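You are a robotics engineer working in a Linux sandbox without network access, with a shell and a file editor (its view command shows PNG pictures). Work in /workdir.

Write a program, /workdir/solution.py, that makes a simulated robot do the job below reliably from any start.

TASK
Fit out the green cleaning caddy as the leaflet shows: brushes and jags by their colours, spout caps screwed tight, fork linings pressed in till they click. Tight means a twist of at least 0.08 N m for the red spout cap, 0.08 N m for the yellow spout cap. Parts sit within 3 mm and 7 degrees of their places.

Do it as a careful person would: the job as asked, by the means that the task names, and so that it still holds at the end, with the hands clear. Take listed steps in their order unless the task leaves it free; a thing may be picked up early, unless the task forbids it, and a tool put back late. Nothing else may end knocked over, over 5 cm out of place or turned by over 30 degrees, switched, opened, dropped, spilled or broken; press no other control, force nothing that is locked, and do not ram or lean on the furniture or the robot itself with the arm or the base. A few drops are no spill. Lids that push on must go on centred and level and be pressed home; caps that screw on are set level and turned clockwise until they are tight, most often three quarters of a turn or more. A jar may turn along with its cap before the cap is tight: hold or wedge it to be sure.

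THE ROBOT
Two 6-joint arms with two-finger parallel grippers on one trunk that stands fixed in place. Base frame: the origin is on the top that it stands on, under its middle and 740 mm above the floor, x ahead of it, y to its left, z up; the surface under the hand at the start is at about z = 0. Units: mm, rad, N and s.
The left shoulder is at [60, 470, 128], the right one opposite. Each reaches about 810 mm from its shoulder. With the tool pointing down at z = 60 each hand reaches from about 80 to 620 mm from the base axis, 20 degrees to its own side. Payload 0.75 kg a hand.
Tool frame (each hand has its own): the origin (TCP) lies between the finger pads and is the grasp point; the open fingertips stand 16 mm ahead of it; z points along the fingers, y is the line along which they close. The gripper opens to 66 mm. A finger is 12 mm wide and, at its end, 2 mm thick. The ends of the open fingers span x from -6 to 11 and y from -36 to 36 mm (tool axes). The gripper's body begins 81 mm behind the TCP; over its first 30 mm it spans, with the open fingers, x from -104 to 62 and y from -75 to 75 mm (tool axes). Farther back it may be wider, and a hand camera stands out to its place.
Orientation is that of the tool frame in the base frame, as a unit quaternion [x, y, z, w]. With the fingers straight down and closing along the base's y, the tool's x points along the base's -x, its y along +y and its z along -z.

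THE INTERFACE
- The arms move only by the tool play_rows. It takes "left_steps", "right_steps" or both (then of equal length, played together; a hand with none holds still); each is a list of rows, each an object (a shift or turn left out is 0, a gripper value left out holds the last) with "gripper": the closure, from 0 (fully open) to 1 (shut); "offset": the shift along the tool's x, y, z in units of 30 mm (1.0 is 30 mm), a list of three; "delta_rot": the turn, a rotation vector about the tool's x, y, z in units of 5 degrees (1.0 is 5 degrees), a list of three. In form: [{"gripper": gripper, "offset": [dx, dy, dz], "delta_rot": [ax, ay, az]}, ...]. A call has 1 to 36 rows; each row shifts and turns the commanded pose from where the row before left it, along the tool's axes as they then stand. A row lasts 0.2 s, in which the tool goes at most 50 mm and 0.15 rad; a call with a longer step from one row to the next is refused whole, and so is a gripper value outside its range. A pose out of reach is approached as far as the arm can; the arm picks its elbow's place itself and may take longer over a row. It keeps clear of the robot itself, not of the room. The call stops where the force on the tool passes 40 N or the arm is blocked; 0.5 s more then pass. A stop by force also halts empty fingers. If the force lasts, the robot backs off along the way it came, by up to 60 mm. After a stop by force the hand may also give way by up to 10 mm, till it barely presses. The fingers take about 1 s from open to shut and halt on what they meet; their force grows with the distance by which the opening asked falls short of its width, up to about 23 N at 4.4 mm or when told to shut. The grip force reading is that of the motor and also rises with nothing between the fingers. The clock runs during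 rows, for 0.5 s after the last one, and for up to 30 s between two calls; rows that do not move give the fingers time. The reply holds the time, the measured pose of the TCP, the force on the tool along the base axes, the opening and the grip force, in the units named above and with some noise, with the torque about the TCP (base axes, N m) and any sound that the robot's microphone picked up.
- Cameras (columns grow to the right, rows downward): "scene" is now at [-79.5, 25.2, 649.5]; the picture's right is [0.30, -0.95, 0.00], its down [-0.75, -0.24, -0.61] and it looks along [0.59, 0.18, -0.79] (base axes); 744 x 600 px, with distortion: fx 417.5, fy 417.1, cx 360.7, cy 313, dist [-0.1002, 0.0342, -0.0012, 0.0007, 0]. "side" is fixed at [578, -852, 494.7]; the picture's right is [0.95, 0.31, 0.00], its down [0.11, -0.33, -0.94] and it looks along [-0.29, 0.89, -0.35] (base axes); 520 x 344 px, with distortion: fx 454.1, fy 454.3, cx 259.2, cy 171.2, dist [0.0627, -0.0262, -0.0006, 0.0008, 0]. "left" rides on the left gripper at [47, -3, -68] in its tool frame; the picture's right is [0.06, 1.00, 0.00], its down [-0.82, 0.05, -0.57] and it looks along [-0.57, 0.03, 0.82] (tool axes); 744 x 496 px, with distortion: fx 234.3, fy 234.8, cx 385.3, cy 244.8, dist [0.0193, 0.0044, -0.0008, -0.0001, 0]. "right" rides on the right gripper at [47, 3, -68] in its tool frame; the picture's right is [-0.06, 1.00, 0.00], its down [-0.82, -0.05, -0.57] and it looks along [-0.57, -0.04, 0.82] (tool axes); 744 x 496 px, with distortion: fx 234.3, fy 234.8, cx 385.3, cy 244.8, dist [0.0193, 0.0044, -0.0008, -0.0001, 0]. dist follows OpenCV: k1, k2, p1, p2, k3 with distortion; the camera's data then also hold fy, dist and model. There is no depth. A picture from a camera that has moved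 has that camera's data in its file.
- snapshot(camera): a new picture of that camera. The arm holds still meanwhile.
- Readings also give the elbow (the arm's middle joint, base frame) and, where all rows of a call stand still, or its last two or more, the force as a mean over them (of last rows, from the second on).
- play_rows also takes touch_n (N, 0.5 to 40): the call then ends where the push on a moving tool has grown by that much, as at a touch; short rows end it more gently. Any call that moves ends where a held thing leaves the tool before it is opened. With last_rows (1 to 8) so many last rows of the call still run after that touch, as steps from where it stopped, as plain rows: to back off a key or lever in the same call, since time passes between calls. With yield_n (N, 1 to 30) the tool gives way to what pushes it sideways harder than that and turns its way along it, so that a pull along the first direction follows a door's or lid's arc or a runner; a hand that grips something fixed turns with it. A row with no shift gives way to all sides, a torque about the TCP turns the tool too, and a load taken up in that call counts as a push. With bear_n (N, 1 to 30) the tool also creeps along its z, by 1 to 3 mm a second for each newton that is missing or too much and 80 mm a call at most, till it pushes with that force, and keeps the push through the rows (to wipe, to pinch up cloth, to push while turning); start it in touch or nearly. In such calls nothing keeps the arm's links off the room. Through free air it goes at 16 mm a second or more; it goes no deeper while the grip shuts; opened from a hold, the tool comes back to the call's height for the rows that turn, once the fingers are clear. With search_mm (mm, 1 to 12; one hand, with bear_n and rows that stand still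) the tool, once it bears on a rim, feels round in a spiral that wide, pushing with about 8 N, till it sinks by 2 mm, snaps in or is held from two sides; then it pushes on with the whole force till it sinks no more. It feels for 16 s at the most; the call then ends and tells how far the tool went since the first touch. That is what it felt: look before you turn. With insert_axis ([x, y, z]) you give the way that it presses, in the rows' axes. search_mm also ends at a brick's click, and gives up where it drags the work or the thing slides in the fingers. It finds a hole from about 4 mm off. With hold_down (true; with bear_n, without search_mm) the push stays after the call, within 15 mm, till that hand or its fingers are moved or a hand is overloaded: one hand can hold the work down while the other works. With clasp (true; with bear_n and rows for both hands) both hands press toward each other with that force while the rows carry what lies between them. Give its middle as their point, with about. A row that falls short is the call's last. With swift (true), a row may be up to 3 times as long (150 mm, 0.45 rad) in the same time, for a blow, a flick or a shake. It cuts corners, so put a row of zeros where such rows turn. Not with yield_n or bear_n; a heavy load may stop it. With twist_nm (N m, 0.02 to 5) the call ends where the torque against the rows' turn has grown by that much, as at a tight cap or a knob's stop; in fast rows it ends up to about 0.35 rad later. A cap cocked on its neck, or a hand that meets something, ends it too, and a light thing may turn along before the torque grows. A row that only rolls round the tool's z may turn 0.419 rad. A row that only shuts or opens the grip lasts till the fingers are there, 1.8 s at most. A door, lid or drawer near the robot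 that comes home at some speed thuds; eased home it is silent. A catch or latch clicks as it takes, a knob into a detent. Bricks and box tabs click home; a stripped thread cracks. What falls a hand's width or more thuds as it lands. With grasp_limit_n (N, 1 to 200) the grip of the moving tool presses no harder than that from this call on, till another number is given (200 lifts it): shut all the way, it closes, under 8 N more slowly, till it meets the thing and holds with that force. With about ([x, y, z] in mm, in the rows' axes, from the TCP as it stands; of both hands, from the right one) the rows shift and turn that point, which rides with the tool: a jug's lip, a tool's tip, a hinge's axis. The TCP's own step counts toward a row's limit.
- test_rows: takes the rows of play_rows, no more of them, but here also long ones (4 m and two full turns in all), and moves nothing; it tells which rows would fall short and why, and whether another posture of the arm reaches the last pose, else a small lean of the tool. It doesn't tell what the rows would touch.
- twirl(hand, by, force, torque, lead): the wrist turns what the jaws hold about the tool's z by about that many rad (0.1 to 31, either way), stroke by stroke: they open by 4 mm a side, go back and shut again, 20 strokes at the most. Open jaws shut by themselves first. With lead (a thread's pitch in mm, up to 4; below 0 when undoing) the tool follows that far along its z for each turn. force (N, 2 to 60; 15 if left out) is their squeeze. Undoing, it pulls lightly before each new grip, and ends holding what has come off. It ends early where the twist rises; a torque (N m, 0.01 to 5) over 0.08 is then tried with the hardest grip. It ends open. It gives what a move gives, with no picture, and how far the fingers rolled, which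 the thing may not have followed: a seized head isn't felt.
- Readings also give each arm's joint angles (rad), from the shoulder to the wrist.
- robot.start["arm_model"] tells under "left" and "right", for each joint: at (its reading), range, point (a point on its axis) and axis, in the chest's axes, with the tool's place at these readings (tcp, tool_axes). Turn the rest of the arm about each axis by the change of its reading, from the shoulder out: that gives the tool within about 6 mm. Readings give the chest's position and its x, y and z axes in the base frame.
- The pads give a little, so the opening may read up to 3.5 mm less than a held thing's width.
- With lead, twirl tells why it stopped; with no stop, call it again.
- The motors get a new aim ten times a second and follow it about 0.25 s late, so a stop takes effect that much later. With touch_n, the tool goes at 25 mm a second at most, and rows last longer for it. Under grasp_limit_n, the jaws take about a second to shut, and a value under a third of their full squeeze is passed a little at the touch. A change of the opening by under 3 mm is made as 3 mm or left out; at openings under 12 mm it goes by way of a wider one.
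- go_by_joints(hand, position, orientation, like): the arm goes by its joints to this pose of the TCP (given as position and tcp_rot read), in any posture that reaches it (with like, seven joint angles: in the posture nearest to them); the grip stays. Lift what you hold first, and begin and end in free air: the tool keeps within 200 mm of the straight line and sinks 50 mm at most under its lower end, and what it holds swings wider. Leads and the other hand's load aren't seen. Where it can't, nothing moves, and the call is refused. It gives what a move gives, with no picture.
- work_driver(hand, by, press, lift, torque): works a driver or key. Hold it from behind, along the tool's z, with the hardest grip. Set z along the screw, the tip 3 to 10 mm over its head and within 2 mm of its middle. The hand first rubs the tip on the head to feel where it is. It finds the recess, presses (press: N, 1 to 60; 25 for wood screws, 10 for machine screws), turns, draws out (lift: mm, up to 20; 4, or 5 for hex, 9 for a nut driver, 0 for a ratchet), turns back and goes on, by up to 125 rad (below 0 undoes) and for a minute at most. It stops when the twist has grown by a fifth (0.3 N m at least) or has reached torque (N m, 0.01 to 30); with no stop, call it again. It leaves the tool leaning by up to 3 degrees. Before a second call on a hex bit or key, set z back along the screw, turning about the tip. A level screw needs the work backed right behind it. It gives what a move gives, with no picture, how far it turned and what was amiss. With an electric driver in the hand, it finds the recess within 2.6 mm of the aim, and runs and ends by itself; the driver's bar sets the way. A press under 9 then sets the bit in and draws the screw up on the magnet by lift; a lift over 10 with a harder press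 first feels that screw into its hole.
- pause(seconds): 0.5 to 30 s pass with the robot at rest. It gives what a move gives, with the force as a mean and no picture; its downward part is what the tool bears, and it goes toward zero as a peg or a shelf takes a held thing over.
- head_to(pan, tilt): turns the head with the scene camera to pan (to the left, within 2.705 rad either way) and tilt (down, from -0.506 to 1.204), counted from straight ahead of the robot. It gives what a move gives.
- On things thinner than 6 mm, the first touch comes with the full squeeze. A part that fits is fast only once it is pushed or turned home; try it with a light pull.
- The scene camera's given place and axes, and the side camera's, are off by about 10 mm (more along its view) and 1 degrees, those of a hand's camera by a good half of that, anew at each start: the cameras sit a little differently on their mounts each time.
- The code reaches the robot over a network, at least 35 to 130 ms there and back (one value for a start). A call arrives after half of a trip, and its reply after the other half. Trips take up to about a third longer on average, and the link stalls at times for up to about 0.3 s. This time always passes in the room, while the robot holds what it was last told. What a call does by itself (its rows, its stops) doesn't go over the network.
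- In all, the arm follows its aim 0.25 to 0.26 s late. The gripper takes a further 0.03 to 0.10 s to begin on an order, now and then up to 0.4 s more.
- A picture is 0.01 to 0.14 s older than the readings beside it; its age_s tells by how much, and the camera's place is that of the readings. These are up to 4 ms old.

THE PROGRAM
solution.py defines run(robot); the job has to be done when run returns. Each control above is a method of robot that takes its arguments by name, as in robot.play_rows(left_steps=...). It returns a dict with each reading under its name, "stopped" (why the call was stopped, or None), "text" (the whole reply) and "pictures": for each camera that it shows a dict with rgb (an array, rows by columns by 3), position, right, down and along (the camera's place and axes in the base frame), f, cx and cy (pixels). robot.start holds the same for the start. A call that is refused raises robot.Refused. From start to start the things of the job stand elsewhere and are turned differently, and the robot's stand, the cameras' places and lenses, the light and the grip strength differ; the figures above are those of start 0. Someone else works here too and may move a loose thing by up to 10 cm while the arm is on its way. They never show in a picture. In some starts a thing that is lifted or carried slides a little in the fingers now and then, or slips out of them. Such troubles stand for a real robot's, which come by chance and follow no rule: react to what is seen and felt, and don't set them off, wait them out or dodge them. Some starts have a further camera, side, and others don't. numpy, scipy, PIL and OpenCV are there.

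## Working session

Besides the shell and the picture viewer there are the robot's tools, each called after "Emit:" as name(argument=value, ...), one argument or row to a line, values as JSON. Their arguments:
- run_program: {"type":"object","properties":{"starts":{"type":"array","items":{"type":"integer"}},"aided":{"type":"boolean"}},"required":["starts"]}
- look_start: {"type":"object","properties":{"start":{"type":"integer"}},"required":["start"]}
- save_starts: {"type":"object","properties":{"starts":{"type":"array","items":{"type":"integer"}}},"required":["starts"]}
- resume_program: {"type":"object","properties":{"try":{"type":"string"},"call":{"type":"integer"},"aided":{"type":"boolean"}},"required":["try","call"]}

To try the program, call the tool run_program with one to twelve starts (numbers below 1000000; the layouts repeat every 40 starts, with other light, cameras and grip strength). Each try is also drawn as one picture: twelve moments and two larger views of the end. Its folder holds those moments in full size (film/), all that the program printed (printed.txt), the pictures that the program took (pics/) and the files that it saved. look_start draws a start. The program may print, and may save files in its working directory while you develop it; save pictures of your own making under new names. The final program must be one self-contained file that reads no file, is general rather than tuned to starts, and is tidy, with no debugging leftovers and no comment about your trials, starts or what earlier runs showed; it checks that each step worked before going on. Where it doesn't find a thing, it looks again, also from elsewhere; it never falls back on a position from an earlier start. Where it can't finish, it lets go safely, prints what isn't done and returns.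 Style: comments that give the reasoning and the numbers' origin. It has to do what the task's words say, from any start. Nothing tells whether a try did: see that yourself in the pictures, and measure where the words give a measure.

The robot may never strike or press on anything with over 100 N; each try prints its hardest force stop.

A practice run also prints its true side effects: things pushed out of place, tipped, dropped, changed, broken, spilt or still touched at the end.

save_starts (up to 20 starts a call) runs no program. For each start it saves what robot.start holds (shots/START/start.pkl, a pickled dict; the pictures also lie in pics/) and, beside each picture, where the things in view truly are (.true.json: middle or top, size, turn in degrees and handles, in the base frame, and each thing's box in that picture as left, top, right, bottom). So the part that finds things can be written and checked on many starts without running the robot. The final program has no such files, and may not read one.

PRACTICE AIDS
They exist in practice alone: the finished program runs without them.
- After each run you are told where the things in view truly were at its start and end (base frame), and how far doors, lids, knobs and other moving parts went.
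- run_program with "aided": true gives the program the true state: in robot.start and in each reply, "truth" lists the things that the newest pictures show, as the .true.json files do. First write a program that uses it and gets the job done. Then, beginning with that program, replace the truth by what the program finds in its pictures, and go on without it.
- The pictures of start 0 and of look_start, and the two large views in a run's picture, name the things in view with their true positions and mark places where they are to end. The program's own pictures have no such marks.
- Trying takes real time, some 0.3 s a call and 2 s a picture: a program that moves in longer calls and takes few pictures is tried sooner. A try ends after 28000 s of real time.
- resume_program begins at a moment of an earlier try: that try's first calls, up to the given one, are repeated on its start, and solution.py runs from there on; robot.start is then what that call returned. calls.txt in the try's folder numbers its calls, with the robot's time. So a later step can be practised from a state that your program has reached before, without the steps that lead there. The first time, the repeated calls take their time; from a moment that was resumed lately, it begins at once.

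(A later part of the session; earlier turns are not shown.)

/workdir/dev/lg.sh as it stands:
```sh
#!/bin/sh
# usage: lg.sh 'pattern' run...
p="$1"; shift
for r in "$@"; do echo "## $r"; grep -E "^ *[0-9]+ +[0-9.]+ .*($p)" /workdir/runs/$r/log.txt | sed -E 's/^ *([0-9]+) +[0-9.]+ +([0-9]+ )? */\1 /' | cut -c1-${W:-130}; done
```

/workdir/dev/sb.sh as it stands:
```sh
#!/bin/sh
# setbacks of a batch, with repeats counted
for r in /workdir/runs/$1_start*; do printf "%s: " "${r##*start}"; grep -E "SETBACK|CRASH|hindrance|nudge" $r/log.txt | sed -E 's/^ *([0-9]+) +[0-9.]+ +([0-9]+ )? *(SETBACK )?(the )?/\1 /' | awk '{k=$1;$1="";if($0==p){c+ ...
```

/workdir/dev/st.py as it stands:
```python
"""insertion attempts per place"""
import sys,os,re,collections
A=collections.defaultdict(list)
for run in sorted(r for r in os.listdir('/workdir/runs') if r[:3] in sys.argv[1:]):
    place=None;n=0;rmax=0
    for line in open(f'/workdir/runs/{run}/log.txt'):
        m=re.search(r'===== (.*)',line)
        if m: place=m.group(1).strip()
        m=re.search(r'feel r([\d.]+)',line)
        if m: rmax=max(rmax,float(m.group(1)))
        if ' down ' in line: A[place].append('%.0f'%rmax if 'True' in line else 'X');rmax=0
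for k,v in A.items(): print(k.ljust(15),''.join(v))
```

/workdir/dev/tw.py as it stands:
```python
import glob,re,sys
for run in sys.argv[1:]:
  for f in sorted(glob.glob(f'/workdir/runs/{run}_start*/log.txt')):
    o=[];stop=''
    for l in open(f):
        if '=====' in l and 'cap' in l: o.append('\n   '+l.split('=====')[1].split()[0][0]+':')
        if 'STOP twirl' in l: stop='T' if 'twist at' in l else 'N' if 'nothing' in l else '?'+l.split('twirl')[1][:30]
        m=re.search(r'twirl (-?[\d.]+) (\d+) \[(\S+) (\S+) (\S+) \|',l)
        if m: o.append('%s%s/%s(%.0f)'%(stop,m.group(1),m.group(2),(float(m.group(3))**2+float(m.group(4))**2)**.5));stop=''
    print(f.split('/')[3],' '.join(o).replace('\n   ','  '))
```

Emit:
run_program(
  starts=[41,42,95,56,57,58,59,100,61,62,63,64],
  aided=true,
)

```text
start 41: the program ran to its end; ended at 544 s after 288 calls; force stops 0; side effects: none; picture: runs/022_start41/film.png
truly, at the start (base frame, mm): caddy fork middle [445.0, 425.0, 85.0], turned -90.0 degrees; caddy fork middle [445.0, 495.0, 85.0], turned -90.0 degrees; three colour tip block middle [271.0, 579.0, 32.0], turned 8.0 degrees; red bore brush middle [455.0, 162.0, 56.0], turned -90.0 degrees; yellow bore brush middle [455.0, 330.0, 56.0], turned -90.0 degrees; blue bore brush middle [455.0, 106.0, 56.0], turned -90.0 degrees; red patch jag middle [455.0, 50.0, 47.0], turned -90.0 degrees; yellow patch jag middle [455.0, 218.0, 47.0], turned -90.0 degrees; blue patch jag middle [455.0, 274.0, 47.0], turned -90.0 degrees; square solvent bottle middle [446.0, -69.0, 55.0], turned 19.0 degrees; square oil bottle middle [600.0, -129.0, 17.0], turned -8.0 degrees; patch tin middle [209.0, -72.0, 27.0], turned -18.0 degrees; wooden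 rod handle middle [410.0, -205.0, 71.0], turned -90.0 degrees; brass rod guide middle [326.0, -163.0, 27.0], turned -84.0 degrees; orange fork lining middle [488.0, 573.0, 25.0], turned 41.0 degrees; orange fork lining middle [383.0, 561.0, 25.0], turned 103.0 degrees
truly, at the end (base frame, mm): caddy fork middle [445.0, 425.0, 85.0], turned -90.0 degrees; caddy fork middle [445.0, 495.0, 85.0], turned -90.0 degrees; three colour tip block middle [271.0, 579.0, 32.0], turned 8.0 degrees; red bore brush middle [455.0, 162.0, 56.0], turned -90.0 degrees; yellow bore brush middle [455.0, 330.0, 56.0], turned -90.0 degrees; blue bore brush middle [455.0, 106.0, 56.0], turned -90.0 degrees; red patch jag middle [455.0, 50.0, 47.0], turned -90.0 degrees; yellow patch jag middle [455.0, 218.0, 47.0], turned -90.0 degrees; blue patch jag middle [455.0, 274.0, 47.0], turned -90.0 degrees; square solvent bottle middle [349.0, 150.0, 61.0], turned 90.0 degrees; square oil bottle middle [600.0, -129.0, 17.0], turned -8.0 degrees; patch tin middle [209.0, -72.0, 27.0], turned -18.0 degrees; wooden rod handle middle [410.0, -205.0, 71.0], turned -90.0 degrees; brass rod guide middle [326.0, -163.0, 27.0], turned -84.0 degrees; orange fork lining middle [488.0, 573.0, 25.0], turned 41.0 degrees; orange fork lining middle [383.0, 561.0, 25.0], turned 104.0 degrees
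The caddy is fitted out.

start 42: the program ran to its end; ended at 364 s after 241 calls; force stops 0; side effects: none; picture: runs/022_start42/film.png
truly, at the start (base frame, mm): caddy fork middle [445.0, 425.0, 85.0], turned -90.0 degrees; caddy fork middle [445.0, 495.0, 85.0], turned -90.0 degrees; three colour tip block middle [250.0, 522.0, 32.0], turned -25.0 degrees; red bore brush middle [455.0, 162.0, 56.0], turned -90.0 degrees; yellow bore brush middle [455.0, 330.0, 56.0], turned -90.0 degrees; blue bore brush middle [455.0, 106.0, 56.0], turned -90.0 degrees; red patch jag middle [455.0, 50.0, 47.0], turned -90.0 degrees; yellow patch jag middle [455.0, 218.0, 47.0], turned -90.0 degrees; blue patch jag middle [455.0, 274.0, 47.0], turned -90.0 degrees; square solvent bottle middle [480.0, -13.0, 55.0], turned 94.0 degrees; square oil bottle middle [196.0, -91.0, 52.0], turned 173.0 degrees; patch tin middle [476.0, -163.0, 27.0], turned 45.0 degrees; wooden rod handle middle [410.0, -205.0, 71.0], turned -90.0 degrees; brass rod guide middle [206.0, 27.0, 27.0], turned -168.0 degrees; orange fork lining middle [514.0, 559.0, 22.0], turned 0.0 degrees; orange fork lining middle [351.0, 520.0, 25.0], turned 138.0 degrees
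truly, at the end (base frame, mm): caddy fork middle [445.0, 425.0, 85.0], turned -90.0 degrees; caddy fork middle [445.0, 495.0, 85.0], turned -90.0 degrees; three colour tip block middle [250.0, 522.0, 32.0], turned -25.0 degrees; red bore brush middle [455.0, 162.0, 56.0], turned -90.0 degrees; yellow bore brush middle [455.0, 330.0, 56.0], turned -90.0 degrees; blue bore brush middle [455.0, 106.0, 56.0], turned -90.0 degrees; red patch jag middle [455.0, 50.0, 47.0], turned -90.0 degrees; yellow patch jag middle [455.0, 218.0, 47.0], turned -90.0 degrees; blue patch jag middle [455.0, 274.0, 47.0], turned -90.0 degrees; square solvent bottle middle [480.0, -13.0, 55.0], turned 94.0 degrees; square oil bottle middle [280.0, 88.0, 58.0], turned 90.0 degrees; patch tin middle [476.0, -163.0, 27.0], turned 45.0 degrees; wooden rod handle middle [410.0, -205.0, 71.0], turned -90.0 degrees; brass rod guide middle [206.0, 27.0, 27.0], turned -168.0 degrees; orange fork lining middle [514.0, 559.0, 22.0], turned 0.0 degrees; orange fork lining middle [351.0, 520.0, 25.0], turned 138.0 degrees
The caddy is fitted out.

start 95: the program ran to its end; ended at 1953 s after 1576 calls; force stops 0; side effects: none; picture: runs/022_start95/film.png
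truly, at the start (base frame, mm): caddy fork middle [445.0, 425.0, 85.0], turned -90.0 degrees; caddy fork middle [445.0, 495.0, 85.0], turned -90.0 degrees; three colour tip block middle [323.0, 499.0, 32.0], turned 29.0 degrees; red bore brush middle [455.0, 162.0, 56.0], turned -90.0 degrees; yellow bore brush middle [455.0, 330.0, 56.0], turned -90.0 degrees; blue bore brush middle [455.0, 106.0, 56.0], turned -90.0 degrees; red patch jag middle [455.0, 50.0, 47.0], turned -90.0 degrees; yellow patch jag middle [455.0, 218.0, 47.0], turned -90.0 degrees; blue patch jag middle [455.0, 274.0, 47.0], turned -90.0 degrees; square solvent bottle middle [378.0, -36.0, 55.0], turned -33.0 degrees; square oil bottle middle [198.0, -156.0, 52.0], turned 119.0 degrees; patch tin middle [200.0, -78.0, 27.0], turned 128.0 degrees; wooden rod handle middle [410.0, -205.0, 71.0], turned -90.0 degrees; brass rod guide middle [446.0, -46.0, 27.0], turned -28.0 degrees; orange fork lining middle [479.0, 562.0, 25.0], turned 170.0 degrees; orange fork lining middle [370.0, 580.0, 34.0], turned -90.0 degrees
truly, at the end (base frame, mm): caddy fork middle [316.0, 353.0, 90.0], turned -91.0 degrees; caddy fork middle [312.0, 30.0, 90.0], turned -91.0 degrees; three colour tip block middle [282.0, 268.0, 42.0], turned -91.0 degrees; red bore brush middle [297.0, 303.0, 86.0], turned 164.0 degrees; yellow bore brush middle [297.0, 268.0, 86.0], turned 20.0 degrees; blue bore brush middle [296.0, 233.0, 86.0], turned 100.0 degrees; red patch jag middle [268.0, 303.0, 77.0], turned -119.0 degrees; yellow patch jag middle [267.0, 268.0, 77.0], turned 124.0 degrees; blue patch jag middle [266.0, 233.0, 77.0], turned 134.0 degrees; square solvent bottle middle [351.0, 151.0, 61.0], turned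 0.0 degrees; square oil bottle middle [282.0, 90.0, 58.0], turned 178.0 degrees; patch tin middle [277.0, 165.0, 43.0], turned 11.0 degrees; wooden rod handle middle [357.0, 296.0, 75.0], turned -104.0 degrees; brass rod guide middle [357.0, 236.0, 57.0], turned -38.0 degrees; orange fork lining middle [312.0, 30.0, 142.0], turned -91.0 degrees; orange fork lining middle [316.0, 353.0, 142.0], turned 89.0 degrees
The caddy is fitted out.

start 56: the program ran to its end; ended at 1532 s after 1142 calls; force stops 0; side effects: none; picture: runs/022_start56/film.png
truly, at the start (base frame, mm): caddy fork middle [445.0, 425.0, 85.0], turned -90.0 degrees; caddy fork middle [445.0, 495.0, 85.0], turned -90.0 degrees; three colour tip block middle [277.0, 468.0, 32.0], turned 77.0 degrees; red bore brush middle [455.0, 162.0, 56.0], turned -90.0 degrees; yellow bore brush middle [455.0, 330.0, 56.0], turned -90.0 degrees; blue bore brush middle [455.0, 106.0, 56.0], turned -90.0 degrees; red patch jag middle [455.0, 50.0, 47.0], turned -90.0 degrees; yellow patch jag middle [455.0, 218.0, 47.0], turned -90.0 degrees; blue patch jag middle [455.0, 274.0, 47.0], turned -90.0 degrees; square solvent bottle middle [594.0, -204.0, 22.0], turned 148.0 degrees; square oil bottle middle [248.0, -211.0, 52.0], turned -13.0 degrees; patch tin middle [184.0, -119.0, 23.0], turned -43.0 degrees; wooden rod handle middle [410.0, -205.0, 71.0], turned -90.0 degrees; brass rod guide middle [539.0, -63.0, 8.0], turned 113.0 degrees; orange fork lining middle [473.0, 558.0, 25.0], turned 108.0 degrees; orange fork lining middle [351.0, 554.0, 25.0], turned 61.0 degrees
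truly, at the end (base frame, mm): caddy fork middle [310.0, 352.0, 90.0], turned -90.0 degrees; caddy fork middle [310.0, 27.0, 90.0], turned 90.0 degrees; three colour tip block middle [278.0, 264.0, 42.0], turned -90.0 degrees; red bore brush middle [293.0, 299.0, 86.0], turned -56.0 degrees; yellow bore brush middle [293.0, 264.0, 86.0], turned 29.0 degrees; blue bore brush middle [292.0, 229.0, 86.0], turned 112.0 degrees; red patch jag middle [264.0, 299.0, 77.0], turned -7.0 degrees; yellow patch jag middle [263.0, 265.0, 77.0], turned 180.0 degrees; blue patch jag middle [262.0, 229.0, 77.0], turned -2.0 degrees; square solvent bottle middle [349.0, 149.0, 61.0], turned -180.0 degrees; square oil bottle middle [280.0, 88.0, 58.0], turned 1.0 degrees; patch tin middle [273.0, 161.0, 43.0], turned -140.0 degrees; wooden rod handle middle [351.0, 295.0, 75.0], turned -76.0 degrees; brass rod guide middle [352.0, 235.0, 57.0], turned 23.0 degrees; orange fork lining middle [310.0, 27.0, 142.0], turned 90.0 degrees; orange fork lining middle [310.0, 352.0, 142.0], turned -90.0 degrees
The caddy is fitted out.

start 57: the program ran to its end; ended at 1433 s after 1073 calls; force stops 0; side effects: none; picture: runs/022_start57/film.png
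truly, at the start (base frame, mm): caddy fork middle [445.0, 425.0, 85.0], turned -90.0 degrees; caddy fork middle [445.0, 495.0, 85.0], turned -90.0 degrees; three colour tip block middle [328.0, 466.0, 32.0], turned 102.0 degrees; red bore brush middle [455.0, 162.0, 56.0], turned -90.0 degrees; yellow bore brush middle [455.0, 330.0, 56.0], turned -90.0 degrees; blue bore brush middle [455.0, 106.0, 56.0], turned -90.0 degrees; red patch jag middle [455.0, 50.0, 47.0], turned -90.0 degrees; yellow patch jag middle [455.0, 218.0, 47.0], turned -90.0 degrees; blue patch jag middle [455.0, 274.0, 47.0], turned -90.0 degrees; square solvent bottle middle [579.0, -226.0, 22.0], turned -7.0 degrees; square oil bottle middle [211.0, -109.0, 52.0], turned -170.0 degrees; patch tin middle [544.0, -69.0, 15.0], turned -26.0 degrees; wooden rod handle middle [410.0, -205.0, 71.0], turned -90.0 degrees; brass rod guide middle [225.0, -182.0, 27.0], turned -67.0 degrees; orange fork lining middle [512.0, 600.0, 23.0], turned 0.0 degrees; orange fork lining middle [372.0, 560.0, 25.0], turned 67.0 degrees
truly, at the end (base frame, mm): caddy fork middle [310.0, 352.0, 90.0], turned -90.0 degrees; caddy fork middle [311.0, 28.0, 90.0], turned 90.0 degrees; three colour tip block middle [279.0, 266.0, 42.0], turned -90.0 degrees; red bore brush middle [294.0, 301.0, 86.0], turned 149.0 degrees; yellow bore brush middle [294.0, 266.0, 86.0], turned 57.0 degrees; blue bore brush middle [294.0, 231.0, 86.0], turned 102.0 degrees; red patch jag middle [264.0, 301.0, 77.0], turned -16.0 degrees; yellow patch jag middle [264.0, 265.0, 77.0], turned 144.0 degrees; blue patch jag middle [264.0, 230.0, 77.0], turned -5.0 degrees; square solvent bottle middle [348.0, 150.0, 61.0], turned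 -1.0 degrees; square oil bottle middle [281.0, 88.0, 58.0], turned 180.0 degrees; patch tin middle [273.0, 163.0, 43.0], turned 104.0 degrees; wooden rod handle middle [353.0, 295.0, 75.0], turned -67.0 degrees; brass rod guide middle [352.0, 235.0, 57.0], turned -86.0 degrees; orange fork lining middle [311.0, 28.0, 142.0], turned -90.0 degrees; orange fork lining middle [310.0, 352.0, 142.0], turned -90.0 degrees
The caddy is fitted out.

start 58: the program ran to its end; ended at 1417 s after 1055 calls; force stops 0; side effects: none; picture: runs/022_start58/film.png
truly, at the start (base frame, mm): caddy fork middle [445.0, 375.0, 85.0], turned -90.0 degrees; caddy fork middle [445.0, 445.0, 85.0], turned -90.0 degrees; three colour tip block middle [316.0, 386.0, 32.0], turned -163.0 degrees; red bore brush middle [455.0, 112.0, 56.0], turned -90.0 degrees; yellow bore brush middle [455.0, 280.0, 56.0], turned -90.0 degrees; blue bore brush middle [455.0, 56.0, 56.0], turned -90.0 degrees; red patch jag middle [455.0, 0.0, 47.0], turned -90.0 degrees; yellow patch jag middle [455.0, 168.0, 47.0], turned -90.0 degrees; blue patch jag middle [455.0, 224.0, 47.0], turned -90.0 degrees; square solvent bottle middle [536.0, -119.0, 43.0], turned -110.0 degrees; square oil bottle middle [489.0, -211.0, 52.0], turned -10.0 degrees; patch tin middle [180.0, 1.0, 22.0], turned -157.0 degrees; wooden rod handle middle [410.0, -255.0, 71.0], turned -90.0 degrees; brass rod guide middle [461.0, -78.0, 27.0], turned -71.0 degrees; orange fork lining middle [476.0, 521.0, 25.0], turned 113.0 degrees; orange fork lining middle [370.0, 530.0, 34.0], turned -90.0 degrees
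truly, at the end (base frame, mm): caddy fork middle [311.0, 302.0, 90.0], turned -90.0 degrees; caddy fork middle [310.0, -22.0, 90.0], turned 90.0 degrees; three colour tip block middle [277.0, 216.0, 42.0], turned -90.0 degrees; red bore brush middle [292.0, 251.0, 86.0], turned 109.0 degrees; yellow bore brush middle [292.0, 216.0, 86.0], turned 29.0 degrees; blue bore brush middle [292.0, 181.0, 86.0], turned 100.0 degrees; red patch jag middle [262.0, 251.0, 77.0], turned 166.0 degrees; yellow patch jag middle [263.0, 216.0, 77.0], turned 10.0 degrees; blue patch jag middle [263.0, 181.0, 77.0], turned 45.0 degrees; square solvent bottle middle [348.0, 100.0, 61.0], turned -179.0 degrees; square oil bottle middle [280.0, 38.0, 58.0], turned 88.0 degrees; patch tin middle [274.0, 111.0, 43.0], turned 55.0 degrees; wooden rod handle middle [352.0, 245.0, 75.0], turned -159.0 degrees; brass rod guide middle [352.0, 185.0, 57.0], turned -24.0 degrees; orange fork lining middle [310.0, -22.0, 142.0], turned -90.0 degrees; orange fork lining middle [311.0, 302.0, 142.0], turned 90.0 degrees
The caddy is fitted out.

start 59: the program ran to its end; ended at 1354 s after 967 calls; force stops 0; side effects: none; picture: runs/022_start59/film.png
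truly, at the start (base frame, mm): caddy fork middle [445.0, 425.0, 85.0], turned -90.0 degrees; caddy fork middle [445.0, 495.0, 85.0], turned -90.0 degrees; three colour tip block middle [253.0, 518.0, 32.0], turned 83.0 degrees; red bore brush middle [455.0, 162.0, 56.0], turned -90.0 degrees; yellow bore brush middle [455.0, 330.0, 56.0], turned -90.0 degrees; blue bore brush middle [455.0, 106.0, 56.0], turned -90.0 degrees; red patch jag middle [455.0, 50.0, 47.0], turned -90.0 degrees; yellow patch jag middle [455.0, 218.0, 47.0], turned -90.0 degrees; blue patch jag middle [455.0, 274.0, 47.0], turned -90.0 degrees; square solvent bottle middle [581.0, -219.0, 22.0], turned 111.0 degrees; square oil bottle middle [240.0, -164.0, 52.0], turned -51.0 degrees; patch tin middle [426.0, -65.0, 27.0], turned -112.0 degrees; wooden rod handle middle [410.0, -205.0, 71.0], turned -90.0 degrees; brass rod guide middle [368.0, -22.0, 27.0], turned 176.0 degrees; orange fork lining middle [445.0, 579.0, 25.0], turned -117.0 degrees; orange fork lining middle [346.0, 558.0, 25.0], turned 33.0 degrees
truly, at the end (base frame, mm): caddy fork middle [310.0, 351.0, 90.0], turned -90.0 degrees; caddy fork middle [310.0, 27.0, 90.0], turned -90.0 degrees; three colour tip block middle [277.0, 265.0, 42.0], turned -90.0 degrees; red bore brush middle [292.0, 299.0, 86.0], turned -64.0 degrees; yellow bore brush middle [292.0, 264.0, 86.0], turned 60.0 degrees; blue bore brush middle [292.0, 229.0, 86.0], turned 110.0 degrees; red patch jag middle [262.0, 300.0, 77.0], turned -88.0 degrees; yellow patch jag middle [262.0, 264.0, 77.0], turned 16.0 degrees; blue patch jag middle [262.0, 229.0, 77.0], turned 46.0 degrees; square solvent bottle middle [348.0, 150.0, 61.0], turned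 -178.0 degrees; square oil bottle middle [280.0, 88.0, 58.0], turned 2.0 degrees; patch tin middle [274.0, 161.0, 43.0], turned -17.0 degrees; wooden rod handle middle [352.0, 296.0, 75.0], turned -100.0 degrees; brass rod guide middle [352.0, 234.0, 57.0], turned 84.0 degrees; orange fork lining middle [310.0, 28.0, 142.0], turned 90.0 degrees; orange fork lining middle [310.0, 351.0, 142.0], turned -89.0 degrees
The caddy is fitted out.

start 100: the program ran to its end; ended at 1342 s after 1001 calls; force stops 0; side effects: none; picture: runs/022_start100/film.png
truly, at the start (base frame, mm): caddy fork middle [445.0, 525.0, 85.0], turned -90.0 degrees; caddy fork middle [445.0, 595.0, 85.0], turned -90.0 degrees; three colour tip block middle [209.0, 595.0, 32.0], turned -173.0 degrees; red bore brush middle [455.0, 262.0, 56.0], turned -90.0 degrees; yellow bore brush middle [455.0, 430.0, 56.0], turned -90.0 degrees; blue bore brush middle [455.0, 206.0, 56.0], turned -90.0 degrees; red patch jag middle [455.0, 150.0, 47.0], turned -90.0 degrees; yellow patch jag middle [455.0, 318.0, 47.0], turned -90.0 degrees; blue patch jag middle [455.0, 374.0, 47.0], turned -90.0 degrees; square solvent bottle middle [409.0, 36.0, 55.0], turned -5.0 degrees; square oil bottle middle [480.0, -64.0, 52.0], turned 89.0 degrees; patch tin middle [166.0, 143.0, 15.0], turned 2.0 degrees; wooden rod handle middle [410.0, -105.0, 71.0], turned -90.0 degrees; brass rod guide middle [498.0, 56.0, 27.0], turned 179.0 degrees; orange fork lining middle [433.0, 660.0, 25.0], turned 152.0 degrees; orange fork lining middle [370.0, 680.0, 34.0], turned -90.0 degrees
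truly, at the end (base frame, mm): caddy fork middle [309.0, 452.0, 90.0], turned -90.0 degrees; caddy fork middle [310.0, 128.0, 90.0], turned 90.0 degrees; three colour tip block middle [277.0, 366.0, 42.0], turned -90.0 degrees; red bore brush middle [292.0, 401.0, 86.0], turned 160.0 degrees; yellow bore brush middle [292.0, 366.0, 86.0], turned 47.0 degrees; blue bore brush middle [292.0, 331.0, 86.0], turned 87.0 degrees; red patch jag middle [263.0, 400.0, 77.0], turned -59.0 degrees; yellow patch jag middle [262.0, 366.0, 77.0], turned 155.0 degrees; blue patch jag middle [262.0, 331.0, 77.0], turned 166.0 degrees; square solvent bottle middle [348.0, 250.0, 61.0], turned 89.0 degrees; square oil bottle middle [280.0, 188.0, 58.0], turned -91.0 degrees; patch tin middle [273.0, 261.0, 43.0], turned 34.0 degrees; wooden rod handle middle [352.0, 395.0, 75.0], turned 95.0 degrees; brass rod guide middle [352.0, 335.0, 57.0], turned -156.0 degrees; orange fork lining middle [310.0, 128.0, 142.0], turned -90.0 degrees; orange fork lining middle [309.0, 452.0, 142.0], turned -90.0 degrees
The caddy is fitted out.

start 61: the program ran to its end; ended at 1271 s after 945 calls; force stops 0; side effects: none; picture: runs/022_start61/film.png
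truly, at the start (base frame, mm): caddy fork middle [445.0, 475.0, 85.0], turned -90.0 degrees; caddy fork middle [445.0, 545.0, 85.0], turned -90.0 degrees; three colour tip block middle [239.0, 616.0, 32.0], turned -37.0 degrees; red bore brush middle [455.0, 212.0, 56.0], turned -90.0 degrees; yellow bore brush middle [455.0, 380.0, 56.0], turned -90.0 degrees; blue bore brush middle [455.0, 156.0, 56.0], turned -90.0 degrees; red patch jag middle [455.0, 100.0, 47.0], turned -90.0 degrees; yellow patch jag middle [455.0, 268.0, 47.0], turned -90.0 degrees; blue patch jag middle [455.0, 324.0, 47.0], turned -90.0 degrees; square solvent bottle middle [593.0, -68.0, 22.0], turned 172.0 degrees; square oil bottle middle [417.0, -63.0, 52.0], turned 35.0 degrees; patch tin middle [172.0, -53.0, 21.0], turned 102.0 degrees; wooden rod handle middle [410.0, -155.0, 71.0], turned -90.0 degrees; brass rod guide middle [347.0, -137.0, 27.0], turned -136.0 degrees; orange fork lining middle [443.0, 651.0, 25.0], turned 59.0 degrees; orange fork lining middle [360.0, 572.0, 25.0], turned -49.0 degrees
truly, at the end (base frame, mm): caddy fork middle [310.0, 402.0, 90.0], turned -90.0 degrees; caddy fork middle [310.0, 77.0, 90.0], turned -90.0 degrees; three colour tip block middle [279.0, 315.0, 42.0], turned -90.0 degrees; red bore brush middle [294.0, 349.0, 86.0], turned -19.0 degrees; yellow bore brush middle [294.0, 314.0, 86.0], turned 22.0 degrees; blue bore brush middle [294.0, 280.0, 86.0], turned -150.0 degrees; red patch jag middle [263.0, 350.0, 77.0], turned -46.0 degrees; yellow patch jag middle [264.0, 315.0, 77.0], turned -8.0 degrees; blue patch jag middle [264.0, 279.0, 77.0], turned -16.0 degrees; square solvent bottle middle [348.0, 200.0, 61.0], turned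 -179.0 degrees; square oil bottle middle [280.0, 138.0, 58.0], turned -179.0 degrees; patch tin middle [275.0, 211.0, 43.0], turned 54.0 degrees; wooden rod handle middle [352.0, 345.0, 75.0], turned 68.0 degrees; brass rod guide middle [353.0, 285.0, 57.0], turned -72.0 degrees; orange fork lining middle [310.0, 77.0, 142.0], turned 89.0 degrees; orange fork lining middle [310.0, 402.0, 142.0], turned -90.0 degrees
The caddy is fitted out.

start 62: the program ran to its end; ended at 1715 s after 1264 calls; force stops 0; side effects: none; picture: runs/022_start62/film.png
truly, at the start (base frame, mm): caddy fork middle [445.0, 375.0, 85.0], turned -90.0 degrees; caddy fork middle [445.0, 445.0, 85.0], turned -90.0 degrees; three colour tip block middle [319.0, 420.0, 32.0], turned -43.0 degrees; red bore brush middle [455.0, 112.0, 56.0], turned -90.0 degrees; yellow bore brush middle [455.0, 280.0, 56.0], turned -90.0 degrees; blue bore brush middle [455.0, 56.0, 56.0], turned -90.0 degrees; red patch jag middle [455.0, 0.0, 47.0], turned -90.0 degrees; yellow patch jag middle [455.0, 168.0, 47.0], turned -90.0 degrees; blue patch jag middle [455.0, 224.0, 47.0], turned -90.0 degrees; square solvent bottle middle [209.0, -109.0, 55.0], turned 97.0 degrees; square oil bottle middle [533.0, -125.0, 40.0], turned -90.0 degrees; patch tin middle [183.0, 3.0, 23.0], turned -14.0 degrees; wooden rod handle middle [410.0, -255.0, 71.0], turned -90.0 degrees; brass rod guide middle [302.0, -121.0, 27.0], turned 119.0 degrees; orange fork lining middle [493.0, 548.0, 25.0], turned -14.0 degrees; orange fork lining middle [413.0, 548.0, 25.0], turned -118.0 degrees
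truly, at the end (base frame, mm): caddy fork middle [311.0, 301.0, 90.0], turned -90.0 degrees; caddy fork middle [310.0, -23.0, 90.0], turned 90.0 degrees; three colour tip block middle [277.0, 214.0, 42.0], turned -90.0 degrees; red bore brush middle [293.0, 250.0, 86.0], turned 106.0 degrees; yellow bore brush middle [292.0, 214.0, 86.0], turned 66.0 degrees; blue bore brush middle [292.0, 179.0, 86.0], turned 106.0 degrees; red patch jag middle [263.0, 250.0, 77.0], turned -19.0 degrees; yellow patch jag middle [262.0, 215.0, 77.0], turned -16.0 degrees; blue patch jag middle [263.0, 180.0, 77.0], turned -95.0 degrees; square solvent bottle middle [348.0, 100.0, 61.0], turned 1.0 degrees; square oil bottle middle [280.0, 38.0, 58.0], turned -92.0 degrees; patch tin middle [273.0, 113.0, 43.0], turned -36.0 degrees; wooden rod handle middle [352.0, 244.0, 75.0], turned -90.0 degrees; brass rod guide middle [352.0, 185.0, 57.0], turned 22.0 degrees; orange fork lining middle [310.0, -23.0, 142.0], turned -90.0 degrees; orange fork lining middle [311.0, 301.0, 142.0], turned 90.0 degrees
The caddy is fitted out.

start 63: the program ran to its end; ended at 1352 s after 1022 calls; force stops 0; side effects: none; picture: runs/022_start63/film.png
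truly, at the start (base frame, mm): caddy fork middle [445.0, 425.0, 85.0], turned -90.0 degrees; caddy fork middle [445.0, 495.0, 85.0], turned -90.0 degrees; three colour tip block middle [217.0, 537.0, 32.0], turned 147.0 degrees; red bore brush middle [455.0, 162.0, 56.0], turned -90.0 degrees; yellow bore brush middle [455.0, 330.0, 56.0], turned -90.0 degrees; blue bore brush middle [455.0, 106.0, 56.0], turned -90.0 degrees; red patch jag middle [455.0, 50.0, 47.0], turned -90.0 degrees; yellow patch jag middle [455.0, 218.0, 47.0], turned -90.0 degrees; blue patch jag middle [455.0, 274.0, 47.0], turned -90.0 degrees; square solvent bottle middle [457.0, -93.0, 55.0], turned -102.0 degrees; square oil bottle middle [114.0, -4.0, 17.0], turned 77.0 degrees; patch tin middle [166.0, -143.0, 15.0], turned 177.0 degrees; wooden rod handle middle [410.0, -205.0, 71.0], turned -90.0 degrees; brass rod guide middle [516.0, -155.0, 15.0], turned 77.0 degrees; orange fork lining middle [455.0, 580.0, 34.0], turned -90.0 degrees; orange fork lining middle [354.0, 536.0, 25.0], turned -118.0 degrees
truly, at the end (base frame, mm): caddy fork middle [311.0, 352.0, 90.0], turned -90.0 degrees; caddy fork middle [311.0, 28.0, 90.0], turned -90.0 degrees; three colour tip block middle [279.0, 264.0, 42.0], turned -90.0 degrees; red bore brush middle [293.0, 299.0, 86.0], turned -20.0 degrees; yellow bore brush middle [294.0, 264.0, 86.0], turned 65.0 degrees; blue bore brush middle [294.0, 229.0, 86.0], turned 102.0 degrees; red patch jag middle [264.0, 299.0, 77.0], turned -78.0 degrees; yellow patch jag middle [264.0, 264.0, 77.0], turned -158.0 degrees; blue patch jag middle [264.0, 230.0, 77.0], turned -64.0 degrees; square solvent bottle middle [348.0, 150.0, 61.0],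 turned -90.0 degrees; square oil bottle middle [280.0, 88.0, 58.0], turned -1.0 degrees; patch tin middle [275.0, 161.0, 43.0], turned -2.0 degrees; wooden rod handle middle [352.0, 295.0, 75.0], turned -79.0 degrees; brass rod guide middle [352.0, 235.0, 57.0], turned 159.0 degrees; orange fork lining middle [311.0, 28.0, 142.0], turned -90.0 degrees; orange fork lining middle [311.0, 352.0, 142.0], turned -90.0 degrees
The caddy is fitted out.

start 64: the program ran to its end; ended at 1242 s after 951 calls; force stops 0; side effects: none; picture: runs/022_start64/film.png
truly, at the start (base frame, mm): caddy fork middle [445.0, 425.0, 85.0], turned -90.0 degrees; caddy fork middle [445.0, 495.0, 85.0], turned -90.0 degrees; three colour tip block middle [233.0, 525.0, 32.0], turned -58.0 degrees; red bore brush middle [455.0, 162.0, 56.0], turned -90.0 degrees; yellow bore brush middle [455.0, 330.0, 56.0], turned -90.0 degrees; blue bore brush middle [455.0, 106.0, 56.0], turned -90.0 degrees; red patch jag middle [455.0, 50.0, 47.0], turned -90.0 degrees; yellow patch jag middle [455.0, 218.0, 47.0], turned -90.0 degrees; blue patch jag middle [455.0, 274.0, 47.0], turned -90.0 degrees; square solvent bottle middle [474.0, -63.0, 55.0], turned 147.0 degrees; square oil bottle middle [549.0, -138.0, 40.0], turned 63.0 degrees; patch tin middle [182.0, -108.0, 23.0], turned 67.0 degrees; wooden rod handle middle [410.0, -205.0, 71.0], turned -90.0 degrees; brass rod guide middle [311.0, -207.0, 27.0], turned 36.0 degrees; orange fork lining middle [502.0, 574.0, 25.0], turned 2.0 degrees; orange fork lining middle [335.0, 510.0, 25.0], turned 1.0 degrees
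truly, at the end (base frame, mm): caddy fork middle [311.0, 352.0, 90.0], turned -90.0 degrees; caddy fork middle [310.0, 28.0, 90.0], turned -90.0 degrees; three colour tip block middle [277.0, 264.0, 42.0], turned -90.0 degrees; red bore brush middle [292.0, 299.0, 86.0], turned -76.0 degrees; yellow bore brush middle [292.0, 265.0, 86.0], turned 20.0 degrees; blue bore brush middle [292.0, 230.0, 86.0], turned 105.0 degrees; red patch jag middle [263.0, 299.0, 77.0], turned -70.0 degrees; yellow patch jag middle [263.0, 264.0, 77.0], turned -163.0 degrees; blue patch jag middle [262.0, 229.0, 77.0], turned 36.0 degrees; square solvent bottle middle [349.0, 150.0, 61.0], turned -90.0 degrees; square oil bottle middle [281.0, 88.0, 58.0], turned 90.0 degrees; patch tin middle [275.0, 161.0, 43.0], turned 13.0 degrees; wooden rod handle middle [353.0, 294.0, 75.0], turned -104.0 degrees; brass rod guide middle [352.0, 235.0, 57.0], turned -171.0 degrees; orange fork lining middle [310.0, 28.0, 142.0], turned 90.0 degrees; orange fork lining middle [311.0, 352.0, 142.0], turned 90.0 degrees
The caddy is fitted out.
```

```bash
cd /workdir/dev; echo '{}' > only.json; echo '{}' > tests.json; ./sb.sh 022; python3 st.py 022; python3 tw.py 022; W=110 ./lg.sh 'twirl|straighten|SETBACK|inspect|confirm red|down' 022_start41 | tail -40;  W=110 ./lg.sh 'twirl|straighten|SETBACK|inspect|final' 022_start42 | tail -12
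```

```text
100: 726 fork has moved; 726 fork can't be gripped where it lies
41: 222 red cap does not get tight
42: 
56: 157 fingers did not close on the brass guide as they should; 345 fingers did not get round the red brush; 684 fingers did not get round the yellow cap
57: 
58: 163 patch tin slipped out of the fingers
59: 
61: 410 solvent bottle has moved
62: 369 yellow brush does not go in; 644 red cap has moved x2
63: 
64: 
95: 224 brass guide does not go in; 315 brass guide does not sit in its place x3; 465 patch tin is no longer where it was; 504 patch tin does not sit in its place; 604 red jag does not go in; 619 red jag can't be gripped where it lies; 760 blue jag does not go in; 772 blue jag can't be gripped where it lies x2
tip block       1111111211
brass guide     131221121XXXX666X2
patch tin       12111111142
red jag         011211011XXXX3
yellow jag      1221110100
blue jag        201001111XXXXX3
red brush       1111000111
yellow brush    121211XXXX1001
blue brush      0001302300
solvent bottle  21111111111
oil bottle      11111111111
red cap         X911111911212
yellow cap      18111111381
rod handle      111111111X5
left fork       1111121111
right fork      1X311123111
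left lining     X1111151122
right lining    181622X6129
022_start100   r: 4.99/3(2) 4.99/3(6) T3.25/4(1)   y: 4.99/3(2) 4.99/3(2) T2.95/5(1)
022_start41   r: 4.99/3(4) 4.99/3(3) T2.63/4(1) T0.09/2(1) -4.99/3(3) -4.99/3(1) -4.99/3(2) 4.99/3(3) 4.99/3(3) T2.72/4(1)
022_start42   y: 4.99/3(3) 4.99/3(3) T2.72/4(2)
022_start56   r: 4.99/3(2) 4.99/3(3) T3.25/4(2)   y: 4.99/3(5) 4.99/3(3) T2.95/5(1)
022_start57   r: 4.99/3(1) 4.99/3(3) T2.93/4(1)   y: 4.99/3(1) 4.99/3(1) T2.63/5(1)
022_start58   r: 4.99/3(3) 4.99/3(2) T2.90/4(1)   y: 4.99/3(1) 4.99/3(2) T2.93/4(1)
022_start59   r: 4.99/3(2) 4.99/3(1) T2.63/5(0)   y: 4.99/3(3) 4.99/3(1) T2.72/4(2)
022_start61   r: 4.99/3(0) 4.99/3(2) T2.63/5(1)   y: 4.99/3(3) 4.99/3(2) T2.72/4(2)
022_start62   r: 4.99/3(2) N2.44/2(2) 4.99/3(3) T0.52/2(1)   y: 4.99/3(2) 4.99/6(3) T1.78/3(1) T0.30/2(1)
022_start63   r: 4.99/3(2) 4.99/3(5) T3.32/4(1)   y: 4.99/3(1) 4.99/3(2) T3.25/4(3)
022_start64   r: 4.99/3(2) 4.99/3(2) T2.90/4(2)   y: 4.99/3(1) 4.99/3(1) T3.04/4(1)
022_start95   r: 4.99/3(3) 4.99/3(3) T2.77/3(2)   y: 4.99/3(1) 4.99/3(3) T2.74/4(0)
## 022_start41
106 down True [0.2 0.5 -0.1 | -0.0 -0.1 -0.1] [0.  0.1 2.7]
111 inspect 0.87 [0.1 0.4 -1.3 | 0.2 1.3 -0.1] (349.1,150.3,59.6 t1.3 a-10 y-0.1) err 1.1,0.3,-1.4 t0
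117 confirm red cap 0.76 (379.7,-44.5,23.7 t89.8 a-42 y-42.1)
123 confirm red cap 0.79 (379.0,-45.4,25.9 t86.0 a-44 y-44.9)
140 confirm red cap 0.87 (316.7,-67.5,24.1 t89.4 a148 y-31.1) err -0.3,-0.5,-1.9 t88
146 confirm red cap 0.92 (318.4,-67.1,24.1 t88.2 a149 y-30.8) err 1.4,-0.1,-1.9 t88
152 confirm red cap 0.89 (317.3,-67.8,25.5 t89.4 a148 y-31.3) err 0.3,-0.8,-0.5 t88
166 down True [-0.9 1.5 0.2 | 0.1 -0.0 -0.0] [-1.9  1.8  0.5]
171 inspect 0.91 [0.3 -1.3 -0.9 | -2.6 -1.0 -2.3] (348.3,149.3,115.7 t2.3 a110 y-77.3)
178 twirl 4.99 3 [1.6 -3.7 -5.2 | 0.2 0.5 -104.8] [0.08, 0.07, 0.01] 39.8 
183 twirl 4.99 3 [1.6 -2.2 -0.9 | -0.2 0.0 -104.9] [-0.02, 0.05, 0.04] 41.4 
190 STOP twirl the twist at the wrist rose to the torque asked for
190 twirl 2.63 4 [-1.1 0.9 -4.5 | -0.8 -0.0 17.0] [-0.03, 0.04, 0.04] 40.9 
195 inspect 0.70 [-2.1 0.6 2.7 | -0.4 -0.1 -2.1] (346.2,150.7,119.1 t0.0 a-58 y-77.1)
195 inspect 0.85 [-0.5 0.0 -4.7 | -0.6 -0.3 -3.7] (347.7,150.2,111.8 t0.3 a143 y-78.7)
198 STOP twirl the twist at the wrist rose to the torque asked for
198 twirl 0.09 2 [0.6 0.7 -0.9 | 0.4 0.1 -13.3] [-0.07, -0.03, 0.02] 41.3 
203 inspect 0.72 [-0.7 0.7 -0.7 | 1.7 2.0 7.2] (348.4,150.1,115.8 t3.1 a-41 y-67.8)
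207 twirl -4.99 3 [-2.8 -1.5 -0.8 | -0.0 -0.1 105.7] [-0.1, -0.05, 0.03] 40.4 
213 twirl -4.99 3 [-1.1 -1.0 2.8 | 0.0 0.0 105.1] [-0.08, -0.02, 0.0] 41.0 
218 twirl -4.99 3 [-0.1 -2.0 2.7 | 0.3 0.3 105.2] [-0.01, 0.07, 0.03] 39.7 
222 SETBACK the red cap does not get tight
225 confirm red cap 0.84 (348.1,149.6,117.1 t0.3 a164 y-77.5)
231 confirm red cap 0.81 (348.5,149.3,115.7 t0.9 a-43 y-76.3)
247 down True [-0.2 0.5 -0.0 | -0.0 -0.0 -0.0] [-1.3  1.3 -0.5]
252 inspect 0.83 [-1.2 0.7 0.8 | -0.4 -0.5 2.2] (347.2,150.3,117.3 t0.3 a-127 y-42.9)
258 twirl 4.99 3 [2.3 -2.4 0.3 | -0.3 0.1 -105.7] [0.06, -0.02, -0.01] 41.3 
264 twirl 4.99 3 [1.6 -2.9 -0.7 | -0.0 0.3 -105.3] [-0.04, 0.02, 0.0] 40.9 
268 STOP twirl the twist at the wrist rose to the torque asked for
268 twirl 2.72 4 [0.3 0.5 -0.8 | -0.4 -0.3 6.4] [-0.05, -0.03, 0.01] 61.3 
273 inspect 0.69 [-0.9 0.0 1.2 | -1.1 -1.0 -0.5] (347.0,150.7,117.6 t1.0 a142 y-45.6)
273 inspect 0.86 [-0.2 -0.3 -3.3 | -0.8 -0.6 2.0] (347.8,150.3,113.1 t0.5 a139 y-43.0)
## 022_start42
109 inspect 0.91 [-0.4 0.6 -0.7 | 0.1 -0.1 0.2] (279.6,88.5,57.3 t0.2 a-114 y0.2) err -0.4,0.5,-0.7 t0
186 inspect 0.84 [3.9 2.1 0.3 | 0.3 -0.1 1.7] (281.9,89.9,110.7 t1.0 a-159 y-148.6)
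194 twirl 4.99 3 [-0.2 -2.5 0.1 | 0.1 -0.4 -104.9] [0.01, -0.03, 0.02] 41.2 
202 twirl 4.99 3 [0.8 -2.9 -0.6 | 0.4 -0.1 -112.7] [-0.07, -0.05, -0.01] 60.1 
210 STOP twirl the twist at the wrist rose to the torque asked for
210 twirl 2.72 4 [-0.0 -1.7 1.5 | -0.4 -0.2 8.8] [-0.1, -0.07, -0.01] 41.4 
217 straighten [ 2.63  0.3  -0.  ]
239 final oil bottle 2 0.60
239 final yellow cap 3 0.82
```

```bash
cd /workdir/dev; cat > f.sh <<'EOF'
#!/bin/sh
# f.sh 022_start95 from to [exclude]
awk -v a=$2 -v b=$3 '$1>=a && $1<=b' /workdir/runs/$1/log.txt | grep -v "${4:-trim\|    try}" | sed -E 's/^ *([0-9]+) +[0-9.]+ +([0-9]+ )? */\1 /' | cut -c1-${W:-140}
EOF
chmod +x f.sh; ./f.sh 022_start95 74 232 "    try\|detect\|feel r[1-4]" | head -120
```

```text
74 survey 20 (2.5,0.4,0.0 t0.0 a0 y0.7)
74 ===== tip block
74 pick tip block left 1.7 (323.2,493.8,52.6 t0.4 a52 y-151.2) (0, 0, 32) 66.0 skew0
77 trim 0.90 83 [-0.21  0.25 -0.09] [-0.01 -0.1  -0.27] -0.05
77 confirm tip block 0.96 (322.2,499.6,31.1 t0.6 a-77 y119.7) err -0.8,0.6,-0.9 t0
77 together 3 0.97 (322.1,499.5,31.0 t0.4 a-82 y119.7) err -0.9,0.5,-1.0 t0
77 pick tip block left 0.7 (323.2,493.5,53.0 t0.4 a97 y-151.0) (0, 0, 32) 66.0 skew0
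82 at part [-0.0 -0.0 0.2 | 0.1 -0.2 0.0]
83 trim 0.75 53 [-0.41  0.25 -0.24] [ 0.08 -0.23 -0.32] 0.02
83 confirm tip block 0.84 (321.9,499.5,31.5 t0.4 a-50 y119.4) err -1.1,0.5,-0.5 t0
83 together 3 0.95 (321.8,499.4,31.2 t0.4 a-54 y119.5) err -1.2,0.4,-0.8 t0
83 shifted [-0.2 -0.1 -0.2 | 0.1 -0.2 0.1]
85 shut 55.9 of 56.0 [-0.8 0.0 -0.5 | -0.0 0.2 0.3]
87 carry True (278.7,261.1,22.0 t0.0 a0 y-0.7) (278.8,264.2,63.5 t0.0 a-90 y89.3)
92 trim 0.95 135 [-1.    0.12 -0.4 ] [-0.21 -0.01 -0.04] -0.00
92 grip 0.97 0.97 [-0.2 0.1 -0.2 | -0.1 -0.2 0.3] [-0.2 0.1 -0.2 | -0.1 -0.2 0.3]
96 feel r0.0 level 20.3 [ 0.88 -1.17 20.76] [-0.3 -0.9  0.5]
97 feel r0.0 level 17.1 [ 0.36 -0.35 17.11] [-0.3 -0.5 -0.8]
98 feel r0.0 level 13.6 [-0.11 -0.27 13.  ] [ 0.7 -0.2  0.2]
99 feel r0.0 level 10.2 [-0.57 -0.24 10.4 ] [-0.5 -0.2 -1.6]
100 feel r0.0 level 6.7 [-0.07 -0.21  6.85] [-0.5 -0.5  0.2]
101 feel r0.0 level 3.3 [-0.24 -0.32  4.04] [-0.3 -1.   0.7]
102 feel r0.0 level 0.3 [ 0.08 -0.63  0.45] [0.7 0.2 3. ]
103 feel r0.0 level -0.6 [ 0.05 -0.59  0.04] [ 2.8 -3.3  4.9]
104 down True [-0.7 -0.4 0.2 | -0.1 -0.1 0.1] [ 2.3 -1.7 -1.7]
106 released [1.3 -0.5 0.0 | 0.1 0.3 -0.1]
109 trim 0.97 265 [-0.69 -0.16 -0.01] [-0.12 -0.02 -0.06] 0.04
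109 inspect 1.00 [-0.7 1.2 -1.0 | 0.7 -0.0 0.1] (277.3,265.9,41.0 t0.7 a-90 y0.1) err 0.3,-0.1,-1.0 t0
109 ===== brass guide
109 pick brass guide left 6.0 (444.0,-48.9,34.4 t30.7 a-109 y-109.3) (0, 0, 11) 28.6 skew0
113 trim 0.83 135 [-1.81 -0.78 -1.28] [-0.19 -0.07  0.02] -0.17
113 confirm brass guide 0.80 (448.2,-41.1,29.6 t0.8 a-84 y-3.6) err 2.2,4.9,2.6 t0
113 together 3 0.78 (447.8,-42.7,28.2 t1.2 a-88 y11.1) lean err 1.8,3.3,1.2 t0
113 pick brass guide left 4.6 (445.5,-46.5,34.4 t28.9 a-110 y-109.6) (0, 0, 11) 28.6 skew0
118 at part [-0.4 1.6 0.7 | -0.2 0.1 0.1]
119 trim 0.93 30 [-0.23 -0.46  0.55] [0.13 0.1  0.08] 0.01
119 confirm brass guide 0.78 (445.9,-43.3,26.7 t5.0 a-103 y6.7) lean err -0.1,2.7,-0.3 t0
119 together 3 0.81 (445.8,-43.6,26.5 t4.0 a-104 y3.7) lean err -0.2,2.4,-0.5 t0
119 shifted [-0.8 -1.6 2.3 | -0.1 2.9 0.0]
122 shut 18.6 of 19.6 [1.3 1.1 2.4 | 0.1 -3.0 -0.0]
124 carry True (352.4,230.2,42.0 t0.0 a0 y-0.7) (350.2,230.3,65.4 t33.0 a0 y-0.7)
127 trim 0.97 333 [-0.62 -0.22 -0.06] [-0.08 -0.09 -0.05] 0.04
127 grip 0.56 0.74 [-0.5 -0.1 -0.4 | -0.2 0.9 0.1] [-0.1 -0.2 -0.0 | 0.4 9.5 -0.9]
131 feel r0.0 level 21.2 [-0.3   0.22 21.71] [-0.2 -0.2  1.3]
132 feel r0.0 level 18.8 [ 0.13 -0.87 21.48] [-2.2  1.3  3.7]
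139 feel r5.2 level 14.7 [-0.79  1.02 20.07] [0.3 2.7 6. ]
141 feel r5.8 level 15.6 [ 4.35 -1.82 19.67] [ 1.6 -3.9  1.5]
143 feel r6.5 level 14.5 [-1.55  1.57 20.08] [0.2 4.5 8.3]
145 feel r7.2 level 16.4 [ 0.49 -2.05 18.43] [-5.9 -0.2  3.3]
146 feel r0.0 level 15.8 [-1.3  -0.74 16.68] [1.4 0.2 1.7]
147 feel r0.0 level 13.7 [-1.13 -1.51 14.03] [-12.1   7.7   6.7]
147 down False [-1.1 -1.5 14.0 | -0.1 -0.1 -0.0] [-12.1   7.7   6.7]
150 trim 0.92 334 [-0.74 -0.68  0.25] [-0.04 -0.13 -0.03] 0.03
150 grip 0.56 0.89 [0.9 -0.3 0.1 | -0.4 -0.4 0.3] [-1.4 -0.2 -1.8 | -0.8 20.4 1.0]
154 feel r0.0 level 20.5 [-0.01 -0.34 21.03] [ 0.1 -0.1  2.3]
155 feel r0.0 level 19.0 [ 0.28 -0.25 20.96] [ 0.8 -1.1  4.2]
162 feel r5.2 level 16.5 [-2.47 -0.21 20.72] [-0.1  3.1  5.7]
164 feel r5.8 level 17.3 [ 4.03 -3.24 21.13] [ 0.4 -4.4  1.4]
166 feel r6.5 level 16.1 [-3.73  0.63 20.6 ] [-0.6  4.4  5.2]
168 feel r7.2 level 16.7 [-0.55 -3.76 16.47] [-8.6 -1.3  4.6]
170 feel r7.9 level 16.9 [-5.69 -0.36 20.22] [-0.8  4.5  4.8]
172 feel r8.6 level 17.3 [ 6.79 -3.   21.16] [ 1.6 -4.   1.4]
172 down False [6.8 -3.0 21.2 | -0.3 -0.5 0.0] [ 1.6 -4.   1.4]
175 trim 0.87 276 [ 1.88 -0.7  -0.03] [ 0.06  0.55 -0.4 ] 0.09
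175 grip 0.91 0.88 [-0.6 0.1 0.7 | 0.2 1.5 -0.2] [-0.3 0.2 0.7 | 0.2 2.6 0.1]
179 feel r0.0 level 20.0 [ 0.24  0.08 21.89] [-0.1  0.6  1.9]
180 feel r0.0 level 18.1 [ 0.84 -0.49 21.61] [-2.4  1.9  6.4]
187 feel r5.2 level 16.8 [-2.7   0.66 21.48] [-1.5  3.9  5.9]
189 feel r5.8 level 17.7 [ 3.8  -3.05 22.01] [-0.9 -3.6  1.9]
191 feel r6.5 level 16.7 [-2.93  1.86 21.21] [-0.8  4.4  7.3]
193 feel r7.2 level 18.2 [ 0.13 -3.37 18.44] [-7.3 -1.4  3.6]
194 feel r0.0 level 17.8 [-0.16 -2.68 19.22] [-1.1  3.8  3.1]
198 down False [-0.1 -3.8 18.8 | -0.7 -0.2 -0.0] [-10.7   3.5  10.3]
201 trim 0.78 278 [ 3.82 -3.2   0.05] [-0.   -0.18 -0.14] -0.09
201 grip 0.88 0.88 [-0.7 0.1 0.6 | 0.1 1.3 -0.2] [-0.4 0.1 0.7 | 0.1 2.5 -0.4]
204 feel r0.0 level 21.4 [-0.37 -0.59 22.16] [-1.   2.1  0.3]
205 feel r0.0 level 18.1 [ 0.52 -1.23 21.07] [-0.4 -0.2  5.7]
212 feel r5.2 level 19.3 [-4.69  1.17 20.92] [0.1 2.1 1.7]
214 feel r5.8 level 18.3 [ 3.18 -5.78 20.97] [-2.5 -3.5  1.7]
216 feel r6.5 level 17.2 [-3.61  1.85 20.86] [-1.1  3.   4.4]
218 feel r7.2 level 17.4 [ 1.76 -6.51 20.8 ] [-3.8 -4.5  2.8]
220 feel r7.9 level 16.9 [-5.34  3.71 20.77] [-1.4  3.8  5.6]
222 feel r8.6 level 17.6 [ 4.05 -6.68 21.22] [-3.9 -3.9  4. ]
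222 down False [4.0 -6.7 21.2 | -0.9 -0.5 0.0] [-3.9 -3.9  4. ]
224 SETBACK the brass guide does not go in
227 trim 0.00 0 [0. 0. 0.] [0. 0. 0.] 0.00
227 grip 0.88 0.94 [-1.1 0.1 0.8 | 0.1 2.3 -0.1] [-2.8 0.3 3.3 | -0.1 4.1 0.1]
232 released [0.1 0.4 -0.1 | -0.1 0.0 -0.3]
```

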